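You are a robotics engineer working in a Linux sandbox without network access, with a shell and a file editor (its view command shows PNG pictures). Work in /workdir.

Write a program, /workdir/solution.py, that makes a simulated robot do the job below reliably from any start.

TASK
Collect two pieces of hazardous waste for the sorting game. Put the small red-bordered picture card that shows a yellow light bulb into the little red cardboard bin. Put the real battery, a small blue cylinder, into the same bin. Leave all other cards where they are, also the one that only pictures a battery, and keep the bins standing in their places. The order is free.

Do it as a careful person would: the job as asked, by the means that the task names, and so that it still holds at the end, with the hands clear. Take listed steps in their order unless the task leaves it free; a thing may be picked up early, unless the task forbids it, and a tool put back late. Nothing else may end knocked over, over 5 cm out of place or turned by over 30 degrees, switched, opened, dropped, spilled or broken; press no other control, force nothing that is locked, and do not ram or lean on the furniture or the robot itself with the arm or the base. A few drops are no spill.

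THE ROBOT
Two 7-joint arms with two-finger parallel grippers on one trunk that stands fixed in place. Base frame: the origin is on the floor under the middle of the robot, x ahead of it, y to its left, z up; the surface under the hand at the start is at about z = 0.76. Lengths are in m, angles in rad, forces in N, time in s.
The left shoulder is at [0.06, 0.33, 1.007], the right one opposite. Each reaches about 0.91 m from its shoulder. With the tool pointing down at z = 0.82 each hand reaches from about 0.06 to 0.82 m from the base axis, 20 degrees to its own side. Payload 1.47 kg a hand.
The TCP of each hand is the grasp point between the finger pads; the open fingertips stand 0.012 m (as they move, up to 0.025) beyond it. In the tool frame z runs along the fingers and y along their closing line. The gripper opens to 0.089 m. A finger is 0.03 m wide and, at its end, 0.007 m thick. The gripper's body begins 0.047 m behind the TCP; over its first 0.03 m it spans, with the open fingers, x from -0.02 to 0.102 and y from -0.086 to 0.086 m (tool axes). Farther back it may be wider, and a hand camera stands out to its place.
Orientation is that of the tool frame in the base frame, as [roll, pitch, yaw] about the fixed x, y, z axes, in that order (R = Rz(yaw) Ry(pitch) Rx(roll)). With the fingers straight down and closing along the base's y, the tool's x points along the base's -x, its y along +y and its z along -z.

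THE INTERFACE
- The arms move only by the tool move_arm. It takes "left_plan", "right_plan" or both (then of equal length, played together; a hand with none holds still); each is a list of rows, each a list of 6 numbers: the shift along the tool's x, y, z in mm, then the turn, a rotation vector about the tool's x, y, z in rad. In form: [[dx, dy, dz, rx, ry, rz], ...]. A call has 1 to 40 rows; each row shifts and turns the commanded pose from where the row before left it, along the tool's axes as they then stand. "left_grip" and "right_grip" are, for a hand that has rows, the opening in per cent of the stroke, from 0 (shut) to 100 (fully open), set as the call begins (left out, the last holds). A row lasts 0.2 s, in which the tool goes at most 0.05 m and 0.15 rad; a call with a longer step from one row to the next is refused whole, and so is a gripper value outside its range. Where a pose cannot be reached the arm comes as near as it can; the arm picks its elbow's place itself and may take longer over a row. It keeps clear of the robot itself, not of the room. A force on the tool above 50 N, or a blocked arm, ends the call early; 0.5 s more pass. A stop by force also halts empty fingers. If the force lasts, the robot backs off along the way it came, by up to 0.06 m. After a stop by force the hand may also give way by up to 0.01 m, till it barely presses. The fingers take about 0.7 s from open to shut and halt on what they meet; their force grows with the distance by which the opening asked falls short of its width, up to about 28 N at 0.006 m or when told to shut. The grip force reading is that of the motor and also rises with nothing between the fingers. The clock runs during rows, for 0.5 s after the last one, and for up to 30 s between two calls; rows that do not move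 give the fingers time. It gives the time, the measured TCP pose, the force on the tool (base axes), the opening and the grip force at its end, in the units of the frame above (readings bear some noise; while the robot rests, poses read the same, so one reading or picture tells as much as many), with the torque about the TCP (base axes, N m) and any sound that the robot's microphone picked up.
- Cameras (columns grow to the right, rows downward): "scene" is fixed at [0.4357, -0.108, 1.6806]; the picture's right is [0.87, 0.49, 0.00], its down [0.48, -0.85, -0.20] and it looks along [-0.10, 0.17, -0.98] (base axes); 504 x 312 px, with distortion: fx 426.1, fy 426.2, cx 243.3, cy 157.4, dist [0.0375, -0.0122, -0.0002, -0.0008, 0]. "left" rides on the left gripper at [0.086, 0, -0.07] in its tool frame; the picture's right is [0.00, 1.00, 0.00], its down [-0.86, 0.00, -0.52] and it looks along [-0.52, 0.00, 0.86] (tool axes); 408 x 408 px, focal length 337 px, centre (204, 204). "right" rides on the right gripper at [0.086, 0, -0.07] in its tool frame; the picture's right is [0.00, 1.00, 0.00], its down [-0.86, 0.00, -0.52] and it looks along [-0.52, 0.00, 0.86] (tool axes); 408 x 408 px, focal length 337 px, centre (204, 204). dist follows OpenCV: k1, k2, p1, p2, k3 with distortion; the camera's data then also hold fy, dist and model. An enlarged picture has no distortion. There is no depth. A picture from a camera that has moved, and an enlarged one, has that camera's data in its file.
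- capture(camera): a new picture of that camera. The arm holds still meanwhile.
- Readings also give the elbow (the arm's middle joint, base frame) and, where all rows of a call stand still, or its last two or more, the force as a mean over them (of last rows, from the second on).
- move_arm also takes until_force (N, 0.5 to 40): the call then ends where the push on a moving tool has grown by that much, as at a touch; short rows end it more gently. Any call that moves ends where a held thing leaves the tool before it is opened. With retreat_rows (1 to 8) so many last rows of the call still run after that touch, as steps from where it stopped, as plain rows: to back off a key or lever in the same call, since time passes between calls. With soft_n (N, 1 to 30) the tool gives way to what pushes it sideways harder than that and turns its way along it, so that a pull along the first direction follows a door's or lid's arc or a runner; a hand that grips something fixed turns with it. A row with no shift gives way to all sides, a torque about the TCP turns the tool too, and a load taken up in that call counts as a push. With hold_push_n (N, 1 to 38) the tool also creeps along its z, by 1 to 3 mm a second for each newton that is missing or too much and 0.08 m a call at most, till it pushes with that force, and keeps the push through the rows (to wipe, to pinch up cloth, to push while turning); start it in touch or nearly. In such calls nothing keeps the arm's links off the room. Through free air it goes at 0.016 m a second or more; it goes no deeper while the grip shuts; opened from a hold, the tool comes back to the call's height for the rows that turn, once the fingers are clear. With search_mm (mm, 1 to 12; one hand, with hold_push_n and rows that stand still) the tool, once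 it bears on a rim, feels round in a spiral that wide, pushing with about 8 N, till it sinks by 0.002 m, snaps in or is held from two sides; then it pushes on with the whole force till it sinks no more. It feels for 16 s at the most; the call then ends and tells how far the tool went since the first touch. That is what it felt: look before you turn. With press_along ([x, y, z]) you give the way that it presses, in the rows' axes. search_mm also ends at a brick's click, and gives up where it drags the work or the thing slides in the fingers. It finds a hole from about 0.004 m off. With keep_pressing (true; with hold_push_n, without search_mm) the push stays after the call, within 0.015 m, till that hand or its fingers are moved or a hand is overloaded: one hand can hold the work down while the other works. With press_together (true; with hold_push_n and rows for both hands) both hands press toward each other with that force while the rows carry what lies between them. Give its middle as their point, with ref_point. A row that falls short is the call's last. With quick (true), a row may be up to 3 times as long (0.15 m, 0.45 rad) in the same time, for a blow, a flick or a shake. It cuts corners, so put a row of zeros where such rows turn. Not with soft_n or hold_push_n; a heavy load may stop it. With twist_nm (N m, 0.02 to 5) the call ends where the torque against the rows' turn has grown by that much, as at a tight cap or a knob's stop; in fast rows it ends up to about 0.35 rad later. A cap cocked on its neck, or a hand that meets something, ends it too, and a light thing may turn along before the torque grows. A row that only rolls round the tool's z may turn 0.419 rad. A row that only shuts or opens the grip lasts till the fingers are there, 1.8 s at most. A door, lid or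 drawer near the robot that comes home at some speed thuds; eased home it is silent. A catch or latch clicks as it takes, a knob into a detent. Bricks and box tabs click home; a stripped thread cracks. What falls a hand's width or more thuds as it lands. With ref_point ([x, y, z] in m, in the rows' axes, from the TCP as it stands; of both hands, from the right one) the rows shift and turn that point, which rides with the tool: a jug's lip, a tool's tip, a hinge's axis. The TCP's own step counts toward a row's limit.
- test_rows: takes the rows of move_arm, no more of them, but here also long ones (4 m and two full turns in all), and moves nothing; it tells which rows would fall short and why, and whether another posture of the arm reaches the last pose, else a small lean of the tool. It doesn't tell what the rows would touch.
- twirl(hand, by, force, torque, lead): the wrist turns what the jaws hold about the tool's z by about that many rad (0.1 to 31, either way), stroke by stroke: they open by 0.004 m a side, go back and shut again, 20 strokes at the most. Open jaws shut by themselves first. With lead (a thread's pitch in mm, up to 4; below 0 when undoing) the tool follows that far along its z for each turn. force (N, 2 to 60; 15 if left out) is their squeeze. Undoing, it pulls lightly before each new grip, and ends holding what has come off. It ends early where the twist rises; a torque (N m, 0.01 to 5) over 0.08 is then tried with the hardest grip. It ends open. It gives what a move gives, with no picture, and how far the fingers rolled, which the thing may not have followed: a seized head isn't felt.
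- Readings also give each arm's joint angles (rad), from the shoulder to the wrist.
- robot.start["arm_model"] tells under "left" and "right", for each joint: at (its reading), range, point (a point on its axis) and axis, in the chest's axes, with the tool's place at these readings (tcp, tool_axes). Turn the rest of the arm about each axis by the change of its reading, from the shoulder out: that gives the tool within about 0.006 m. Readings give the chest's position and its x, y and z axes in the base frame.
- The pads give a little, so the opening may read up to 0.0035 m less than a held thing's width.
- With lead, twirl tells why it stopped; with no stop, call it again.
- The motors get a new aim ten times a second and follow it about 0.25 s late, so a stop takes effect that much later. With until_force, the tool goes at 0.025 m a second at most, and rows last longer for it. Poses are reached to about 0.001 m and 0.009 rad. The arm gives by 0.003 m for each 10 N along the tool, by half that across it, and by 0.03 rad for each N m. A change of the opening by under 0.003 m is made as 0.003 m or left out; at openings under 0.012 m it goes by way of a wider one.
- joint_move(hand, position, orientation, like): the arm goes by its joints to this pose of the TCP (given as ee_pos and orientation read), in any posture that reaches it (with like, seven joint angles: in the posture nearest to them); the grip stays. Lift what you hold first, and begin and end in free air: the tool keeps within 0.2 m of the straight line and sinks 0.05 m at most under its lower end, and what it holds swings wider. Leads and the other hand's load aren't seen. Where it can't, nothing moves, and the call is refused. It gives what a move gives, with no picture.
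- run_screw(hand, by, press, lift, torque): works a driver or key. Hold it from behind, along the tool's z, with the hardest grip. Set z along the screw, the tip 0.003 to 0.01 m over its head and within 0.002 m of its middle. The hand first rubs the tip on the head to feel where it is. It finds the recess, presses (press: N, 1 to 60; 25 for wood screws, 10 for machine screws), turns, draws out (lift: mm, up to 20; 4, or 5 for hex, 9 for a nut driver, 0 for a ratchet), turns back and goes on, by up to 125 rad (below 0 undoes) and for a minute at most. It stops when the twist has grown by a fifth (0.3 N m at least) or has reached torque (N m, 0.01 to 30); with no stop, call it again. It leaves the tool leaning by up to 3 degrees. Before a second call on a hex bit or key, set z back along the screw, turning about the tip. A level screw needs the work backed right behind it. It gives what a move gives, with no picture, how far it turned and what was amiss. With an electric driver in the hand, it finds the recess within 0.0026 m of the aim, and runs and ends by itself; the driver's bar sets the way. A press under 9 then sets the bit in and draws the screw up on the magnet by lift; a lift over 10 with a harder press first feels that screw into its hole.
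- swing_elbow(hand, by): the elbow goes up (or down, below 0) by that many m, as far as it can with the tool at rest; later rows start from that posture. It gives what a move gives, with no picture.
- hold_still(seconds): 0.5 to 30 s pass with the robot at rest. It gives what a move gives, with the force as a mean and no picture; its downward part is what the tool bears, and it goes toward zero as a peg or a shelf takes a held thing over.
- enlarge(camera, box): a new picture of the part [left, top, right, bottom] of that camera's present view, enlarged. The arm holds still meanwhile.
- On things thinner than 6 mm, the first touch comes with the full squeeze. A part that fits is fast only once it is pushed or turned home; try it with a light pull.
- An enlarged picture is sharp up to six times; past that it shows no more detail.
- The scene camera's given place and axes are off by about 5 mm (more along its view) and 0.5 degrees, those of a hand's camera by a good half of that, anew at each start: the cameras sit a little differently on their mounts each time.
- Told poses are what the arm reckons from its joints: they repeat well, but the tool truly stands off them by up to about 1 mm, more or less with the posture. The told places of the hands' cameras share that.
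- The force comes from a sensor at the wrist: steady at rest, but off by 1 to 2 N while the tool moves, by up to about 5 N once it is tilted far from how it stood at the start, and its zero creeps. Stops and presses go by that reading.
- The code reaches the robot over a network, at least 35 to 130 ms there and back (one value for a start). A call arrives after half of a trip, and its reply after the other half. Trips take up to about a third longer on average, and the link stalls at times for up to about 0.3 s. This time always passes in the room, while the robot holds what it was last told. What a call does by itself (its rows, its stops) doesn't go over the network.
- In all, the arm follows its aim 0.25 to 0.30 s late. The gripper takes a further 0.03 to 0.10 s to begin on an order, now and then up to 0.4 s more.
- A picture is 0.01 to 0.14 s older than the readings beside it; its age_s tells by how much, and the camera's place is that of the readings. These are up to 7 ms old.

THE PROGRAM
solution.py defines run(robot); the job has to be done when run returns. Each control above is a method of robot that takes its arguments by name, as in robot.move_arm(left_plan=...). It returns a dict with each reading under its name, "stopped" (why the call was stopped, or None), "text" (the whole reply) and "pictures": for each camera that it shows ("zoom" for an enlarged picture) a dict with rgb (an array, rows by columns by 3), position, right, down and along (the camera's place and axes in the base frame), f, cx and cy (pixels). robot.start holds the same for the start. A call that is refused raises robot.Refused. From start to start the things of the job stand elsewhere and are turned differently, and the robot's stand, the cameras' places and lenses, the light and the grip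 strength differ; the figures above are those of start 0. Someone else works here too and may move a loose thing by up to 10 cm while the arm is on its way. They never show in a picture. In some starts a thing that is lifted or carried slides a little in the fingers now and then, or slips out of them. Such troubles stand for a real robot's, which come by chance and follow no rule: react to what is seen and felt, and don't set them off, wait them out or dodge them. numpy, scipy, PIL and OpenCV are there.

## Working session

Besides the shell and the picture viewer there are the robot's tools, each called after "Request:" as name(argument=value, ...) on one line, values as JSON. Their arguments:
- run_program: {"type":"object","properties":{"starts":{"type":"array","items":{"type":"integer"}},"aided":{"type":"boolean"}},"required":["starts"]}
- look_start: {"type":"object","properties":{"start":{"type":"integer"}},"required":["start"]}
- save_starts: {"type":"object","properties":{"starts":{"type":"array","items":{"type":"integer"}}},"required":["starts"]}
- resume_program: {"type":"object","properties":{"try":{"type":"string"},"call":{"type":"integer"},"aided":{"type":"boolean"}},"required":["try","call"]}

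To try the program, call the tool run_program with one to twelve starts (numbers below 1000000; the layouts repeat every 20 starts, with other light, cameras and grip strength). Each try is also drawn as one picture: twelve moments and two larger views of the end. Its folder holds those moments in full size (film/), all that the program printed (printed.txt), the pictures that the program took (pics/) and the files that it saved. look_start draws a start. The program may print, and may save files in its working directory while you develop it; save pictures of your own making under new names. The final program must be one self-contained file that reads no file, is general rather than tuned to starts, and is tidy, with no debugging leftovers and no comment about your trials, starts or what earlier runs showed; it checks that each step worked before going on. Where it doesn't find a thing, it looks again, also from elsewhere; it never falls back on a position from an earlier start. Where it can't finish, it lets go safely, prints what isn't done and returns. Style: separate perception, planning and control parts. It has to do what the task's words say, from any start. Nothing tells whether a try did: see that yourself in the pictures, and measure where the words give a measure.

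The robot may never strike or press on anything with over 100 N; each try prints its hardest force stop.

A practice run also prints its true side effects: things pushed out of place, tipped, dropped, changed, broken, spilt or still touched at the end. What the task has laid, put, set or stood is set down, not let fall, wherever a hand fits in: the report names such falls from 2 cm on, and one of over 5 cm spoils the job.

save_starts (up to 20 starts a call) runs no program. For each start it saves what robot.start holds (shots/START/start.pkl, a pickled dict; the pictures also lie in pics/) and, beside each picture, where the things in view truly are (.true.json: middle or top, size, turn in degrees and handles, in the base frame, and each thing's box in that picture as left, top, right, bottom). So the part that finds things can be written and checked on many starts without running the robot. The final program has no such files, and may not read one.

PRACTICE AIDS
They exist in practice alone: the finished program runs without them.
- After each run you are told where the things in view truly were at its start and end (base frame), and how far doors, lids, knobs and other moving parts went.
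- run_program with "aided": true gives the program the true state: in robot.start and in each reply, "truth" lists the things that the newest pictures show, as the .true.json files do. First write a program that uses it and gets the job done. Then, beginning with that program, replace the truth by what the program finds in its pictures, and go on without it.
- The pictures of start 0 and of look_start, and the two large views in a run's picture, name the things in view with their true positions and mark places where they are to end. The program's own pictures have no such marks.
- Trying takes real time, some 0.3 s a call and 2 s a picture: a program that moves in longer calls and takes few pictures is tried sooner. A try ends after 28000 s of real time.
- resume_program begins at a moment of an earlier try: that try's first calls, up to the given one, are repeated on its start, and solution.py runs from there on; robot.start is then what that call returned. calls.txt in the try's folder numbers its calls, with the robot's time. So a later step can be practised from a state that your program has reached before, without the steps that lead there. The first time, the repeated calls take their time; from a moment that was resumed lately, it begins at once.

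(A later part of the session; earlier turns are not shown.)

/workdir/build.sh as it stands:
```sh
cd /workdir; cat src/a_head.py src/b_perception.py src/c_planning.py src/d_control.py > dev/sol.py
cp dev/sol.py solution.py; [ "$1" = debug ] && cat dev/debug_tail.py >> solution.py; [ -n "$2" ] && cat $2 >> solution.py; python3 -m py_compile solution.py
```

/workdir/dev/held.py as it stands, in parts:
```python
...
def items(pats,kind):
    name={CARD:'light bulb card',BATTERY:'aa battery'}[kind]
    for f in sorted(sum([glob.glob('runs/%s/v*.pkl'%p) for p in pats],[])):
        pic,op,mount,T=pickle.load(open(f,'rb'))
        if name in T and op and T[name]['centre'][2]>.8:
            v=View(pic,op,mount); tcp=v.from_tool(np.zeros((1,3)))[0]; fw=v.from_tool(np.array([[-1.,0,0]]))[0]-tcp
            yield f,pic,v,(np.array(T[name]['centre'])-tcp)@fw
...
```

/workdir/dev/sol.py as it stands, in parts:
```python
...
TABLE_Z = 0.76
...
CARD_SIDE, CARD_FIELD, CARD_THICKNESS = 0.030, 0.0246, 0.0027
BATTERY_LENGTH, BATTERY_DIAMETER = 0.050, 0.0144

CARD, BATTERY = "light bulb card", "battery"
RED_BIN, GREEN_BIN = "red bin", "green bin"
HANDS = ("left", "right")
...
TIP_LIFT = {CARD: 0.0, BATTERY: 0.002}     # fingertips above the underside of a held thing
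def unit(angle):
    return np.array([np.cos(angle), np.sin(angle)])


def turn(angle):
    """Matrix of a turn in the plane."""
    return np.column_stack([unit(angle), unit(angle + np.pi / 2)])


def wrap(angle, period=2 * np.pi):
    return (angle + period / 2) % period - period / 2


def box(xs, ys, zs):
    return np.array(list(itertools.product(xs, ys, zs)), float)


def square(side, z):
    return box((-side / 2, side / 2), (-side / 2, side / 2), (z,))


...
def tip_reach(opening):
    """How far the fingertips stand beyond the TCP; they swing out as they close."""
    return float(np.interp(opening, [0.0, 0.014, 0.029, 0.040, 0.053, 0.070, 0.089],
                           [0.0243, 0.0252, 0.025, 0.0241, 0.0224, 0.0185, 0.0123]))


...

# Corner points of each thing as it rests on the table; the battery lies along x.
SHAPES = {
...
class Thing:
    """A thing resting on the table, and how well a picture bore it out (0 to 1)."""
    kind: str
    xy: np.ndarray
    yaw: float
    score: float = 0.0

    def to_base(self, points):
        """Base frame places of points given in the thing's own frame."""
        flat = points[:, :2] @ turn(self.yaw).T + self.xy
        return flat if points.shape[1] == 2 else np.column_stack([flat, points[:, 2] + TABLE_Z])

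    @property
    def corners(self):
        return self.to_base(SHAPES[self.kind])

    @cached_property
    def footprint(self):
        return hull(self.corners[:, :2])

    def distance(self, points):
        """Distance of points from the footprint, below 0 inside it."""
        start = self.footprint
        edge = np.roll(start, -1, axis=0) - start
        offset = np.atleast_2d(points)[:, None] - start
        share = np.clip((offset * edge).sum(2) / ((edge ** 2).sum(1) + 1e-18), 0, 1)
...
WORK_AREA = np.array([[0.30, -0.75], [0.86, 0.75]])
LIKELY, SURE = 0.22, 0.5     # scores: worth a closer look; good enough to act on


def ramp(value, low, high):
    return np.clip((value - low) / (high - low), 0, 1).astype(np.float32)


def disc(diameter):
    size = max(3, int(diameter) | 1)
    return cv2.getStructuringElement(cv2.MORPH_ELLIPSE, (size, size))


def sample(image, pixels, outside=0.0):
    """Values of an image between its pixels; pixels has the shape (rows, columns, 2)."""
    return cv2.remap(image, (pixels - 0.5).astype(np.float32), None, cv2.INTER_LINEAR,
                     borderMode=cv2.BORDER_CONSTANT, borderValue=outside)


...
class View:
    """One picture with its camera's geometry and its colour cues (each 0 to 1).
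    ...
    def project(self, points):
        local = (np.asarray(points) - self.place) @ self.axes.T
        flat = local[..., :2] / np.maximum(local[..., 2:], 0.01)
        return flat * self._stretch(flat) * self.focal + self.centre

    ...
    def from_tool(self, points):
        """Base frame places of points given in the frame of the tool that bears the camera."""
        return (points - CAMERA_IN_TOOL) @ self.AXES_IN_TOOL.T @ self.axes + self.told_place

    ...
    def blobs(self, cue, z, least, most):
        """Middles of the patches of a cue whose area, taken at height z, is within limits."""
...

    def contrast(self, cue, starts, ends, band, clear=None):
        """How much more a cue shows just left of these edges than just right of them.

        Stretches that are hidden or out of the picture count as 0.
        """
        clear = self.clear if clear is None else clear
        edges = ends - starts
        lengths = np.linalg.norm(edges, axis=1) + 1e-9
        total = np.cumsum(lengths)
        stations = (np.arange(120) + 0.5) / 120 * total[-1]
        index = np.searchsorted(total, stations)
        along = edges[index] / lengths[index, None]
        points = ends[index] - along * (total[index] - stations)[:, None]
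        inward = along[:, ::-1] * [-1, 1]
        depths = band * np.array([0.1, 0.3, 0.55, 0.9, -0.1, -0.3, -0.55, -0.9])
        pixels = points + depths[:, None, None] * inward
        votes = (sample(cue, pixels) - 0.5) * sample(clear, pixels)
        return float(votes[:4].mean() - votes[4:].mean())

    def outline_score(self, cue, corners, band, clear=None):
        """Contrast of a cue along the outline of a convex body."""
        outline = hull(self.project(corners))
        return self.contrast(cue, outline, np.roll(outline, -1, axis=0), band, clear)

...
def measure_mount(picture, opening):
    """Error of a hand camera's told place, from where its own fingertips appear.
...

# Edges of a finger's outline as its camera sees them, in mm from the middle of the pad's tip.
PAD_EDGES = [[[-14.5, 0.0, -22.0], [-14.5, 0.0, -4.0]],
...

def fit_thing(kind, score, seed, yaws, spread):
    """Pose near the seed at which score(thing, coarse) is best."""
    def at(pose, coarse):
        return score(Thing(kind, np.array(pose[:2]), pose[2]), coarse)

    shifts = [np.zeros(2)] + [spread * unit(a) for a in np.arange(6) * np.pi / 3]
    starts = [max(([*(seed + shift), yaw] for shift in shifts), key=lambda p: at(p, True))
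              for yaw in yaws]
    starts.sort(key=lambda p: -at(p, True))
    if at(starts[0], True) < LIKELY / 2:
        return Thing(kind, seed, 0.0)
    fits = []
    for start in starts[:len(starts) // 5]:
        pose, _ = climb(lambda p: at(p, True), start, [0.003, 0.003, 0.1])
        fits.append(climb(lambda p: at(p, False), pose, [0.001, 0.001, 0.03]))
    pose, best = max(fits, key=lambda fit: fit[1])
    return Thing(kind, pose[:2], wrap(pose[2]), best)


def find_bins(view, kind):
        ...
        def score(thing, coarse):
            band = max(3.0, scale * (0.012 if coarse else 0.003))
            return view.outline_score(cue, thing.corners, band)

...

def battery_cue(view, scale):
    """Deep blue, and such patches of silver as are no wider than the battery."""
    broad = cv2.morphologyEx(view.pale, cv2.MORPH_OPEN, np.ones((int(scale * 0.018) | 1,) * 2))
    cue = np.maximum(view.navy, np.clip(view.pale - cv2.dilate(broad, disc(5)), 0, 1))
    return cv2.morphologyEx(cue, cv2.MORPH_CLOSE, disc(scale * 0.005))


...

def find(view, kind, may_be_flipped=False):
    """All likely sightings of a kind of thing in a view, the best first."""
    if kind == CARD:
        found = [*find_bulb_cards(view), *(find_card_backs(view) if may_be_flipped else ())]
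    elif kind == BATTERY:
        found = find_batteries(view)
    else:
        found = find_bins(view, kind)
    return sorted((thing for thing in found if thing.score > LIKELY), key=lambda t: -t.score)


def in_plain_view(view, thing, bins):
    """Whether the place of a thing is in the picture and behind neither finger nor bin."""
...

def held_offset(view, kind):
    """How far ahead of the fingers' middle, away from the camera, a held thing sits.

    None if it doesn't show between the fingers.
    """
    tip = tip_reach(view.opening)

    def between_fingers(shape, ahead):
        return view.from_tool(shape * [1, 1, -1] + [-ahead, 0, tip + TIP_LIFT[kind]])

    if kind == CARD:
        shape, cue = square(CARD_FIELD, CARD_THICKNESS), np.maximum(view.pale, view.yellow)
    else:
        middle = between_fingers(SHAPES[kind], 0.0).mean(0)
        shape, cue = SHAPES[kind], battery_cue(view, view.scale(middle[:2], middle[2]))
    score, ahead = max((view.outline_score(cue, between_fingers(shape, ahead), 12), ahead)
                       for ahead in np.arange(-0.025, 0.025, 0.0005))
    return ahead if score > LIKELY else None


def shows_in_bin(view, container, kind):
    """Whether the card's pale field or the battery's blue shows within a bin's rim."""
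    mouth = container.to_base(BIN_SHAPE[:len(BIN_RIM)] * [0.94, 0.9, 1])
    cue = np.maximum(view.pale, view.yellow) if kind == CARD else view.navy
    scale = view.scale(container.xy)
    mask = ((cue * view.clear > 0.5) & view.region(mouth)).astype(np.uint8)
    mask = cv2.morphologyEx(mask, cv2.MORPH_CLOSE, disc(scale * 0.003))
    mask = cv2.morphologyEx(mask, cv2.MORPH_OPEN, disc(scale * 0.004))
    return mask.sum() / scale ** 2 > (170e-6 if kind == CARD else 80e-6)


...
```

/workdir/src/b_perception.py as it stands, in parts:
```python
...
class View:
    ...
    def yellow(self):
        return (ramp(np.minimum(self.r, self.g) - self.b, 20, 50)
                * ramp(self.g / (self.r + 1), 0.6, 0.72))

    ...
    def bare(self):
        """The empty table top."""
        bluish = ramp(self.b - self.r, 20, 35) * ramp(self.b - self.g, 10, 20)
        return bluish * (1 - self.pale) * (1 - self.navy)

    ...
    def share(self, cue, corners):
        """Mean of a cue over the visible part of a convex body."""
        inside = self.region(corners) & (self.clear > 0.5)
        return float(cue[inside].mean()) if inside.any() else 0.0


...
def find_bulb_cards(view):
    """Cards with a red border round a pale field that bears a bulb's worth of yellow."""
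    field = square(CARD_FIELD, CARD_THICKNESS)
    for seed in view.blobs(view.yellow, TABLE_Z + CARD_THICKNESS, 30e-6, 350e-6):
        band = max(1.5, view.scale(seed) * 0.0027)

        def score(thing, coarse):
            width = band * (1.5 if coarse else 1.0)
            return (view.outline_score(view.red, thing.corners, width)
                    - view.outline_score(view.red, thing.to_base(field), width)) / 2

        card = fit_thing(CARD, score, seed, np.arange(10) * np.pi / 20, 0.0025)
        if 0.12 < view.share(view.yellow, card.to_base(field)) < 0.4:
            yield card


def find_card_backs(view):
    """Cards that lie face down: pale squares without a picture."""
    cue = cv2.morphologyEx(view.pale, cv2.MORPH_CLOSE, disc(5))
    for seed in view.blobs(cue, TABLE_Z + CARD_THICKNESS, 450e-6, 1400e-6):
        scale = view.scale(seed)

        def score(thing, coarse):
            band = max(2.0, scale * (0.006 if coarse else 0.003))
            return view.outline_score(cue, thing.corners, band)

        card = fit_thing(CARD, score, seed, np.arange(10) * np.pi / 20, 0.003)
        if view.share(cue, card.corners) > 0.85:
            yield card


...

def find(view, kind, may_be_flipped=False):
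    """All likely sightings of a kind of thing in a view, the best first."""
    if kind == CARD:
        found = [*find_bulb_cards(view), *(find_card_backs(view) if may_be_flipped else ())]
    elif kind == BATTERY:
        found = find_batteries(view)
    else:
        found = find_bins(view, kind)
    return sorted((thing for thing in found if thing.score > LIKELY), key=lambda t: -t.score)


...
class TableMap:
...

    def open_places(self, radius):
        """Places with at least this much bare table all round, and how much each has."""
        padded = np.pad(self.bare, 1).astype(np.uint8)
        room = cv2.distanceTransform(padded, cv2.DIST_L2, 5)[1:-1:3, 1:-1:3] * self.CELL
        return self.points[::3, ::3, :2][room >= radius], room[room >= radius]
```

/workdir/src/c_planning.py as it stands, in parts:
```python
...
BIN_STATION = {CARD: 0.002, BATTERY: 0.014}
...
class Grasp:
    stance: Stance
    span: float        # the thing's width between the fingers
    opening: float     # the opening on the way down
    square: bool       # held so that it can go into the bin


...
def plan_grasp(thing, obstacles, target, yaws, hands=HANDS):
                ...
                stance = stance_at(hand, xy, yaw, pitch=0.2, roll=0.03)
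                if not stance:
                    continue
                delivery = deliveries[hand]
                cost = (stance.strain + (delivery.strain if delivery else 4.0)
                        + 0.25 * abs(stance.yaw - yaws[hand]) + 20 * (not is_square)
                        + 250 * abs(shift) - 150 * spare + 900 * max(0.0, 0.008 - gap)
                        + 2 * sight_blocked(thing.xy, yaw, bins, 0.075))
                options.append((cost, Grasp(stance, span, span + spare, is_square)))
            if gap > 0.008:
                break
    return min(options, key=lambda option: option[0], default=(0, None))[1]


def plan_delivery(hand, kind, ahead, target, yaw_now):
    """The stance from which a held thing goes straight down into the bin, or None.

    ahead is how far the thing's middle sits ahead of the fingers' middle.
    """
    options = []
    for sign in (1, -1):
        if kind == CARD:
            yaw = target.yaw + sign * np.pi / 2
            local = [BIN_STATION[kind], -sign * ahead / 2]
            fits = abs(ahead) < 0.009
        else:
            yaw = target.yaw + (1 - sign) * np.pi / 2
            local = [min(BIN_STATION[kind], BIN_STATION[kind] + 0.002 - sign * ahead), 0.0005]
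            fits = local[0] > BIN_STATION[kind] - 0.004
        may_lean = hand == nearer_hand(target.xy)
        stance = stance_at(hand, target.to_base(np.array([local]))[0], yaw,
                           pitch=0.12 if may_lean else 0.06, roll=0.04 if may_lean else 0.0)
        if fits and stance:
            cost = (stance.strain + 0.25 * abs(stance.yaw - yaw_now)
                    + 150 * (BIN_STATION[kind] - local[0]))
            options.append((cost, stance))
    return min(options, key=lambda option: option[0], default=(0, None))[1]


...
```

```bash
cd /workdir && python3 - <<'E'
import re
p='src/b_perception.py'; s=open(p).read()
old=s[s.index("# Edges of a finger's outline"):s.index("def fit_thing")]
s=s.replace(old,'')
s=s.replace('''good enough to act on

''','''good enough to act on

# Edges of a finger's outline as its camera sees them, in mm from the middle of the pad's tip.
PAD_EDGES = [[[-14.8, 0.0, -23.6], [-14.8, 0.0, -5.6]],
             [[-11.3, 0.0, -2.3], [11.7, 0.0, -2.3]],
             [[14.7, 2.0, -1.9], [14.7, 6.5, -1.9]],
             [[15.2, 7.2, -3.1], [15.2, 7.2, -14.6]]]

''',1)
old=s[s.index("def battery_cue"):s.index("def find(view")]
s=s.replace(old,'''def battery_skin(view, middle, axis, stations, half_angle=np.pi / 2):
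    """Arcs round the side of a battery that faces the camera, at stations along its axis."""
    across = np.cross(axis, view.place - middle)
    across /= np.linalg.norm(across)
    angles = np.linspace(-half_angle, half_angle, 7)[:, None]
    arc = np.cos(angles) * np.cross(across, axis) + np.sin(angles) * across
    return middle + np.outer(stations, axis)[:, None] + arc * BATTERY_DIAMETER / 2


def sleeve_score(view, cue, middle, axis, band, ends_only=False):
    """Contrast of a cue round the blue sleeve of a battery, given the sleeve's middle."""
    arcs = view.project(battery_skin(view, middle, axis, (SLEEVE_LENGTH / 2, -SLEEVE_LENGTH / 2)))
    runs = np.array([arcs[0], arcs[1, ::-1]])
    if ends_only:
        return view.contrast(cue, np.vstack(runs[:, :-1]), np.vstack(runs[:, 1:]), band)
    return view.contrast(cue, np.vstack(runs), np.roll(np.vstack(runs), -1, axis=0), band)


def sleeve_cue(view, scale):
    """Deep blue, with the print and the glints on it filled in."""
    return cv2.morphologyEx(view.navy, cv2.MORPH_CLOSE, disc(scale * 0.005))


def find_batteries(view):
    """Blue sleeves, each with the silver collar at one of its ends."""
    height = TABLE_Z + BATTERY_DIAMETER / 2
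    tried = []
    for seed in view.blobs(view.navy, height, 60e-6, 1400e-6):
        if any(sleeve.distance(seed)[0] < 0 for sleeve in tried):
            continue
        scale = view.scale(seed)
        cue = sleeve_cue(view, scale)

        def score(thing, coarse):
            band = max(2.5, scale * (0.008 if coarse else 0.004))
            return sleeve_score(view, cue, np.append(thing.xy, height), thing.axis, band)

        sleeve = fit_thing(BATTERY, score, seed, np.arange(12) * np.pi / 12, 0.008)
        middle = np.append(sleeve.xy, height)

        def skin_share(colour, first, last):
            skin = battery_skin(view, middle, sleeve.axis, np.linspace(first, last, 12), 0.8)
            return float(sample(colour, view.project(skin)).mean())

        end = SLEEVE_LENGTH / 2
        collar, side = max((skin_share(view.pale, sign * end, sign * (end + COLLAR_LENGTH)), sign)
                           for sign in (1, -1))
        if sleeve.score > LIKELY and skin_share(cue, -end, end) > 0.45 and collar > 0.25:
            tried.append(sleeve)
            yield Thing(BATTERY, sleeve.xy + side * unit(sleeve.yaw) * COLLAR_LENGTH / 2,
                        wrap(sleeve.yaw + (side < 0) * np.pi), sleeve.score)


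''')
old=s[s.index("def held_offset"):s.index("def shows_in_bin")]
s=s.replace(old,'''def held_offset(view, kind, skew):
    """How far ahead of the fingers' middle, away from the camera, a held thing sits.

    skew is the hand's yaw less the thing's. None if it doesn't show between the fingers.
    """
    underside = tip_reach(view.opening) + TIP_LIFT[kind]

    def between_fingers(shape, ahead):
        return view.from_tool(shape * [-1, 1, -1] + [-ahead, 0, underside])

    if kind == CARD:
        cue = np.maximum(view.pale, view.yellow)

        def score(ahead):
            field = between_fingers(square(CARD_FIELD, CARD_THICKNESS), ahead)
            return view.outline_score(cue, field, 12)
    else:
        middle, beyond = between_fingers(box((0, 1), (0,), (BATTERY_DIAMETER / 2,)),
                                         -np.cos(skew) * COLLAR_LENGTH / 2)
        axis, cue = beyond - middle, sleeve_cue(view, view.scale(middle[:2], middle[2]))

        def score(ahead):
            return sleeve_score(view, cue, middle + ahead * axis, axis, 10, ends_only=True)

    best, ahead = max((score(ahead), ahead) for ahead in np.arange(-0.025, 0.025, 0.0005))
    return ahead if best > LIKELY else None


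''')
s=s.replace("def contrast(self, cue, starts, ends, band, clear=None):","def contrast(self, cue, starts, ends, band):").replace("        clear = self.clear if clear is None else clear\n","").replace("sample(clear, pixels)","sample(self.clear, pixels)").replace("corners, band, clear=None)","corners, band)").replace("axis=0), band, clear)","axis=0), band)")
open(p,'w').write(s)
p='src/a_head.py'; s=open(p).read()
s=s.replace("BATTERY_LENGTH, BATTERY_DIAMETER = 0.050, 0.0144\n","BATTERY_LENGTH, BATTERY_DIAMETER = 0.050, 0.0144\nSLEEVE_LENGTH, COLLAR_LENGTH = 0.037, 0.0105     # the battery's blue and silver parts\n")
s=s.replace("the battery lies along x.","the battery's x axis points to its collar.")
s=s.replace('''    @property
    def corners(self):''','''    @property
    def axis(self):
        return np.append(unit(self.yaw), 0.0)

    @property
    def corners(self):''')
open(p,'w').write(s)
E
sh build.sh debug; cat > dev/ev.py <<'E'
import sys,glob,pickle,numpy as np,cv2
sys.path.insert(0,'dev')
from sol import *
from multiprocessing import Pool
cv2.setNumThreads(1)
N = {CARD:'light bulb card',BATTERY:'aa battery',RED_BIN:'red hazardous waste bin',GREEN_BIN:'green recycling bin'}
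def one(d):
    out=[]; M={h:(np.zeros(3),.5) for h in HANDS}
    for f in sorted(glob.glob(d+'/v*.pkl'))[:45]:
        pic,op,mount,T=pickle.load(open(f,'rb'))
        if not op: continue
        h=f.split('_')[-1][:-4]
        if op>.0868: M[h]=max(M[h],measure_mount(pic,op),key=lambda x:x[1])
        v=View(pic,op,M[h][0]); look=np.arctan2(v.axes[2][1],v.axes[2][0])
        for k in (CARD,BATTERY,RED_BIN):
            t=T.get(N[k])
            if not t: continue
            c=np.array(t['centre']); ty=np.radians(t['yaw'])+{CARD:0,BATTERY:np.pi,RED_BIN:-np.pi/2}[k]
            if c[2]>.8:
                tcp=v.from_tool(np.zeros((1,3)))[0]; a=(c-tcp)[:2]@unit(look)
                o=held_offset(v,k,look-ty)
                out.append((f,'held '+k,v.place[2],1 if o is not None else 0,((o or 0)-a)*1000,0,0,1)); continue
            rb=T.get(N[RED_BIN])
            if k!=RED_BIN and rb and np.linalg.norm(c[:2]-rb['centre'][:2])<.03: continue
            bins=[Thing(b,np.array(T[N[b]]['centre'][:2]),np.radians(T[N[b]]['yaw']-90)) for b in (RED_BIN,GREEN_BIN) if N[b] in T and b!=k]
            vis=in_plain_view(v,Thing(k,c[:2],ty),bins)
            S=find(v,k)
            for o in S: out.append((f,k,v.place[2],o.score,*((o.xy-c[:2])*1000@turn(look)),np.degrees(wrap(o.yaw-ty,np.pi/2 if k==CARD else 2*np.pi)),vis))
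            if not S and vis: out.append((f,k,v.place[2],0,0,0,0,vis))
    return out
if __name__=='__main__':
    ds=sorted(sum([glob.glob('runs/'+p) for p in sys.argv[1:]],[]))
    R=sum(Pool().map(one,ds),[]); pickle.dump(R,open('dev/ev.pkl','wb'))
    np.set_printoptions(precision=2,suppress=True)
    for k in sorted({r[1] for r in R}):
        for lo,hi in ((0,.9),(.9,.96),(.96,1.05),(1.05,2)):
            A=np.array([r[3:] for r in R if r[1]==k and lo<r[2]<=hi and r[7]],float)
            if not len(A): continue
            B=A[A[:,0]>0]
            print(k,lo,'n',len(A),'miss',len(A)-len(B),'score',np.percentile(B[:,0],[0,10,50]),'mean',B[:,1:4].mean(0),'sd',B[:,1:4].std(0),'max',abs(B[:,1:4]).max(0))
    for r in R:
        if r[3]==0 or np.hypot(r[4],r[5])>7 or abs(r[6])>6: print(r[0][5:],r[1],np.array(r[2:],float))
E
nproc; time python3 dev/ev.py '007*' '008*'
```

```text
2
battery 0 n 62 miss 0 score [0.54 0.61 0.71] mean [ 0.3  -0.19 -0.15] sd [1.04 0.8  0.48] max [2.5  1.8  1.34]
battery 0.9 n 32 miss 0 score [0.62 0.69 0.75] mean [ 0.22 -0.33 -0.22] sd [0.98 0.83 0.48] max [2.09 2.03 1.05]
battery 0.96 n 36 miss 0 score [0.28 0.65 0.71] mean [-0.33  3.02  5.96] sd [ 3.23 21.58 30.26] max [ 17.92 130.2  179.6 ]
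battery 1.05 n 20 miss 0 score [0.46 0.51 0.65] mean [ 1.03 -0.54 -0.76] sd [2.09 0.97 1.11] max [5.09 2.38 3.46]
held battery 0.9 n 54 miss 0 score [1. 1. 1.] mean [0.75 0.   0.  ] sd [0.85 0.   0.  ] max [2.43 0.   0.  ]
held light bulb card 0.9 n 32 miss 0 score [1. 1. 1.] mean [0.31 0.   0.  ] sd [0.76 0.   0.  ] max [1.94 0.   0.  ]
light bulb card 0 n 51 miss 0 score [0.73 0.74 0.76] mean [ 0.08 -0.03 -0.09] sd [0.85 0.91 0.42] max [3.25 5.51 1.39]
light bulb card 0.9 n 30 miss 0 score [0.75 0.77 0.79] mean [ 0.05  0.06 -0.01] sd [0.71 0.54 0.37] max [2.74 1.2  1.05]
light bulb card 0.96 n 30 miss 0 score [0.57 0.72 0.77] mean [ 0.13  0.09 -0.08] sd [0.82 0.82 0.39] max [2.6  2.58 1.  ]
light bulb card 1.05 n 23 miss 8 score [0.22 0.28 0.31] mean [ 0.21 -0.24 -0.01] sd [1.92 1.5  0.63] max [3.2  3.63 1.29]
red bin 0.9 n 26 miss 0 score [0.57 0.59 0.63] mean [ 0.42 -1.39 -0.  ] sd [1.49 1.12 0.34] max [2.74 3.7  0.9 ]
red bin 0.96 n 42 miss 0 score [0.48 0.56 0.83] mean [ 0.56 -0.52 -0.18] sd [1.58 1.5  0.46] max [3.08 3.36 1.05]
red bin 1.05 n 21 miss 0 score [0.62 0.75 0.79] mean [ 0.02 -0.65 -0.15] sd [1.83 1.78 0.3 ] max [3.77 2.92 0.75]
007_start18/v050_right.pkl battery [  1.     0.28 -17.92 130.2   44.32   1.  ]
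007_start3/v003_right.pkl light bulb card [1.18 0.   0.   0.   0.   1.  ]
007_start3/v006_right.pkl light bulb card [1.18 0.   0.   0.   0.   1.  ]
007_start3/v009_right.pkl light bulb card [1.18 0.   0.   0.   0.   1.  ]
008_start1/v003_right.pkl light bulb card [1.19 0.   0.   0.   0.   1.  ]
008_start11/v072_right.pkl red bin [  1.     0.23   2.54   1.08 165.52   0.  ]
008_start13/v026_right.pkl battery [  0.99   0.26 363.52 247.74 105.04   0.  ]
008_start2/v003_right.pkl light bulb card [1.19 0.   0.   0.   0.   1.  ]
008_start4/v003_right.pkl light bulb card [1.18 0.   0.   0.   0.   1.  ]
008_start5/v029_right.pkl battery [  1.     0.69   4.53 -10.29 179.6    1.  ]
008_start8/v003_right.pkl light bulb card [1.18 0.   0.   0.   0.   1.  ]
008_start8/v006_right.pkl light bulb card [1.18 0.   0.   0.   0.   1.  ]
008_start8/v015_right.pkl red bin [ 0.93  0.3  27.    0.03 94.    0.  ]
008_start9/v070_left.pkl red bin [   0.93    0.3    -5.44   -1.2  -165.36    0.  ]
real	0m25.210s
user	0m48.240s
sys	0m0.353s
```

```bash
cd /workdir && cat > dev/crop.py <<'E'
import sys,pickle,numpy as np,cv2
sys.path.insert(0,'dev')
from sol import *
ims=[]
for a in sys.argv[1:]:
    f,k=a.split(':'); pic,op,m,T=pickle.load(open('runs/'+f+'.pkl','rb')); v=View(pic,op,m)
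    t=[t for n,t in T.items() if n.startswith(k)][0]; c=np.array(t['centre']); p=v.project(c); r=int(v.scale(c[:2])*.045)
    col=[]
    for im in (pic['rgb'].astype(np.float32),np.dstack([v.red,v.yellow,v.pale])*255):
        col.append(cv2.resize(cv2.getRectSubPix(im,(2*r,2*r),tuple(p)),(200,200),interpolation=0))
    ims.append(np.vstack(col))
cv2.imwrite('dev/v.png',np.hstack(ims)[...,::-1])
E
python3 dev/crop.py 007_start3/v003_right:l 007_start3/v009_right:l 008_start1/v003_right:l 008_start2/v003_right:l 008_start4/v003_right:l 008_start8/v003_right:l 008_start5/v029_right:a 008_start5/v029_right:l
```

```text
[ WARN:0@0.324] global loadsave.cpp:1063 imwrite_ Unsupported depth image for selected encoder is fallbacked to CV_8U.
```

View /workdir/dev/v.png

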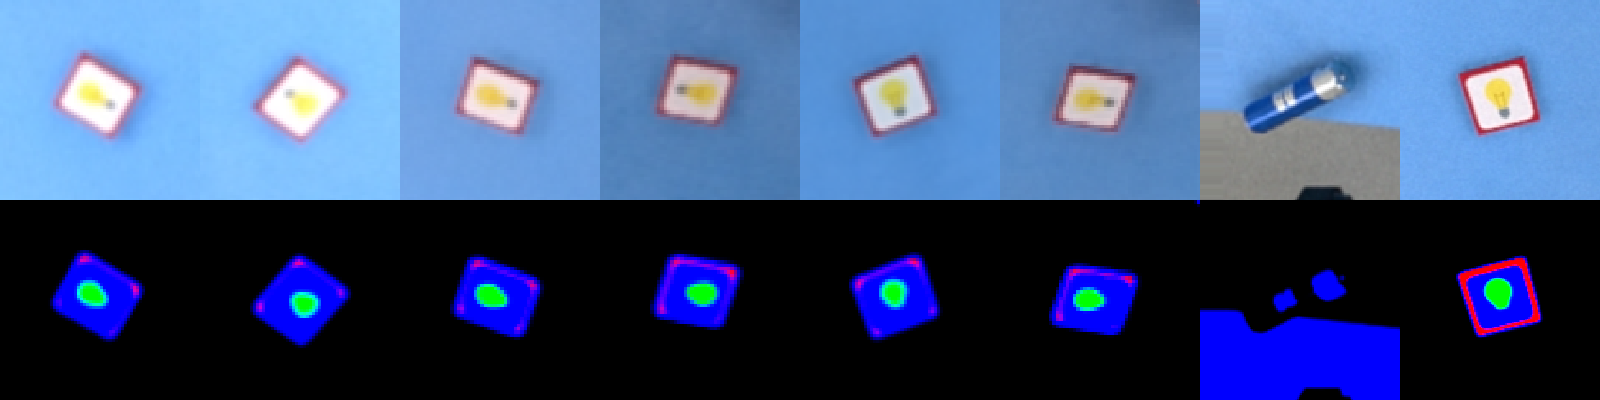

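View /workdir/runs/008_start2/pics/003_right.png

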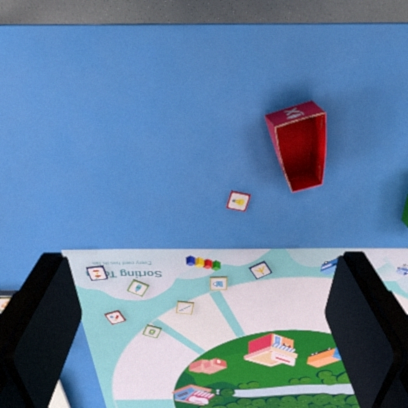

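```bash
cd /workdir && python3 - <<'E'
p='src/b_perception.py'; s=open(p).read()
def rep(a,b):
    global s
    assert s.count(a)==1,(s.count(a),a)
    s=s.replace(a,b)
rep('''    """Cards with a red border round a pale field that bears a bulb's worth of yellow."""
''','''    """Cards with a red border round a pale field that bears a bulb's worth of yellow.

    From afar the border blurs away; the card's outline alone makes it likely, never sure.
    """
''')
rep('''            return (view.outline_score(view.red, thing.corners, width)
                    - view.outline_score(view.red, thing.to_base(field), width)) / 2
''','''            border = (view.outline_score(view.red, thing.corners, width)
                      - view.outline_score(view.red, thing.to_base(field), width)) / 2
            return max(border, (border - view.outline_score(view.bare, thing.corners, 2 * width)) / 3)
''')
rep('''        end = SLEEVE_LENGTH / 2
        collar, side = max((skin_share(view.pale, sign * end, sign * (end + COLLAR_LENGTH)), sign)
                           for sign in (1, -1))
        if sleeve.score > LIKELY and skin_share(cue, -end, end) > 0.45 and collar > 0.25:
''','''        def collar_share(sign):
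            first, last, beyond = sign * (SLEEVE_LENGTH / 2 + COLLAR_LENGTH * np.arange(3))
            return skin_share(view.pale, first, last) - skin_share(view.pale, last, beyond) / 2

        side = max((1, -1), key=collar_share)
        blue = skin_share(cue, -SLEEVE_LENGTH / 2, SLEEVE_LENGTH / 2)
        if sleeve.score > LIKELY and blue > 0.45 and collar_share(side) > 0.15:
''')
rep('''def find(view, kind, may_be_flipped=False):
    """All likely sightings of a kind of thing in a view, the best first."""
    if kind == CARD:
        found = [*find_bulb_cards(view), *(find_card_backs(view) if may_be_flipped else ())]
''','''def find(view, kind):
    """All likely sightings of a kind of thing in a view, the best first."""
    if kind == CARD:
        found = find_bulb_cards(view)
''')
rep("        if view.share(cue, card.corners) > 0.85:","        if card.score > LIKELY and view.share(cue, card.corners) > 0.85:")
rep('''    def open_places(self''','''    def was_bare(self, xy):
        nearby = np.linalg.norm(self.points[..., :2] - xy, axis=-1) < 0.01
        return nearby.any() and self.bare[nearby].mean() > 0.5

    def open_places(self''')
open(p,'w').write(s)

p='src/c_planning.py'; s=open(p).read()
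rep('''    stance: Stance
    span: float ''','''    kind: str
    stance: Stance
    skew: float        # the hand's yaw less the thing's
    span: float ''')
rep("options.append((cost, Grasp(stance, span, span + spare, is_square)))","grasp = Grasp(thing.kind, stance, skew, span, span + spare, is_square)\n                options.append((cost, grasp))")
rep("fits = local[0] > BIN_STATION[kind] - 0.004","fits = local[0] > BIN_STATION[kind] - 0.007")
open(p,'w').write(s)
E
python3 - <<'E'
import json,glob,collections,numpy as np
D=collections.defaultdict(list)
for f in glob.glob('/workdir/shots/*/*/*scene.true.json')+glob.glob('/workdir/shots/*/*scene.true.json'):
    j=json.load(open(f)); j=j if isinstance(j,list) else j.get('things',j)
    for t in j: D[t['name']].append(t['centre'])
for k,v in D.items(): print(k,len(v),np.min(v,0),np.max(v,0))
E
```

```text
light bulb card 40 [ 0.459 -0.423  0.761] [0.713 0.    0.761]
red hazardous waste bin 40 [ 0.422 -0.307  0.785] [0.721 0.108 0.785]
aa battery 40 [0.448 0.024 0.767] [0.717 0.454 0.767]
green recycling bin 35 [0.599 0.05  0.785] [0.699 0.15  0.785]
apple core card 2 [ 0.8   -0.45   0.762] [ 0.8   -0.4    0.762]
teddy card 2 [0.738 0.161 0.762] [0.788 0.161 0.762]
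battery card 2 [0.739 0.192 0.762] [0.739 0.192 0.762]
banana peel card 2 [ 0.745 -0.175  0.762] [ 0.795 -0.125  0.762]
tomato card 1 [0.772 0.158 0.762] [0.772 0.158 0.762]
cracked cup card 1 [ 0.775 -0.195  0.762] [ 0.775 -0.195  0.762]
```

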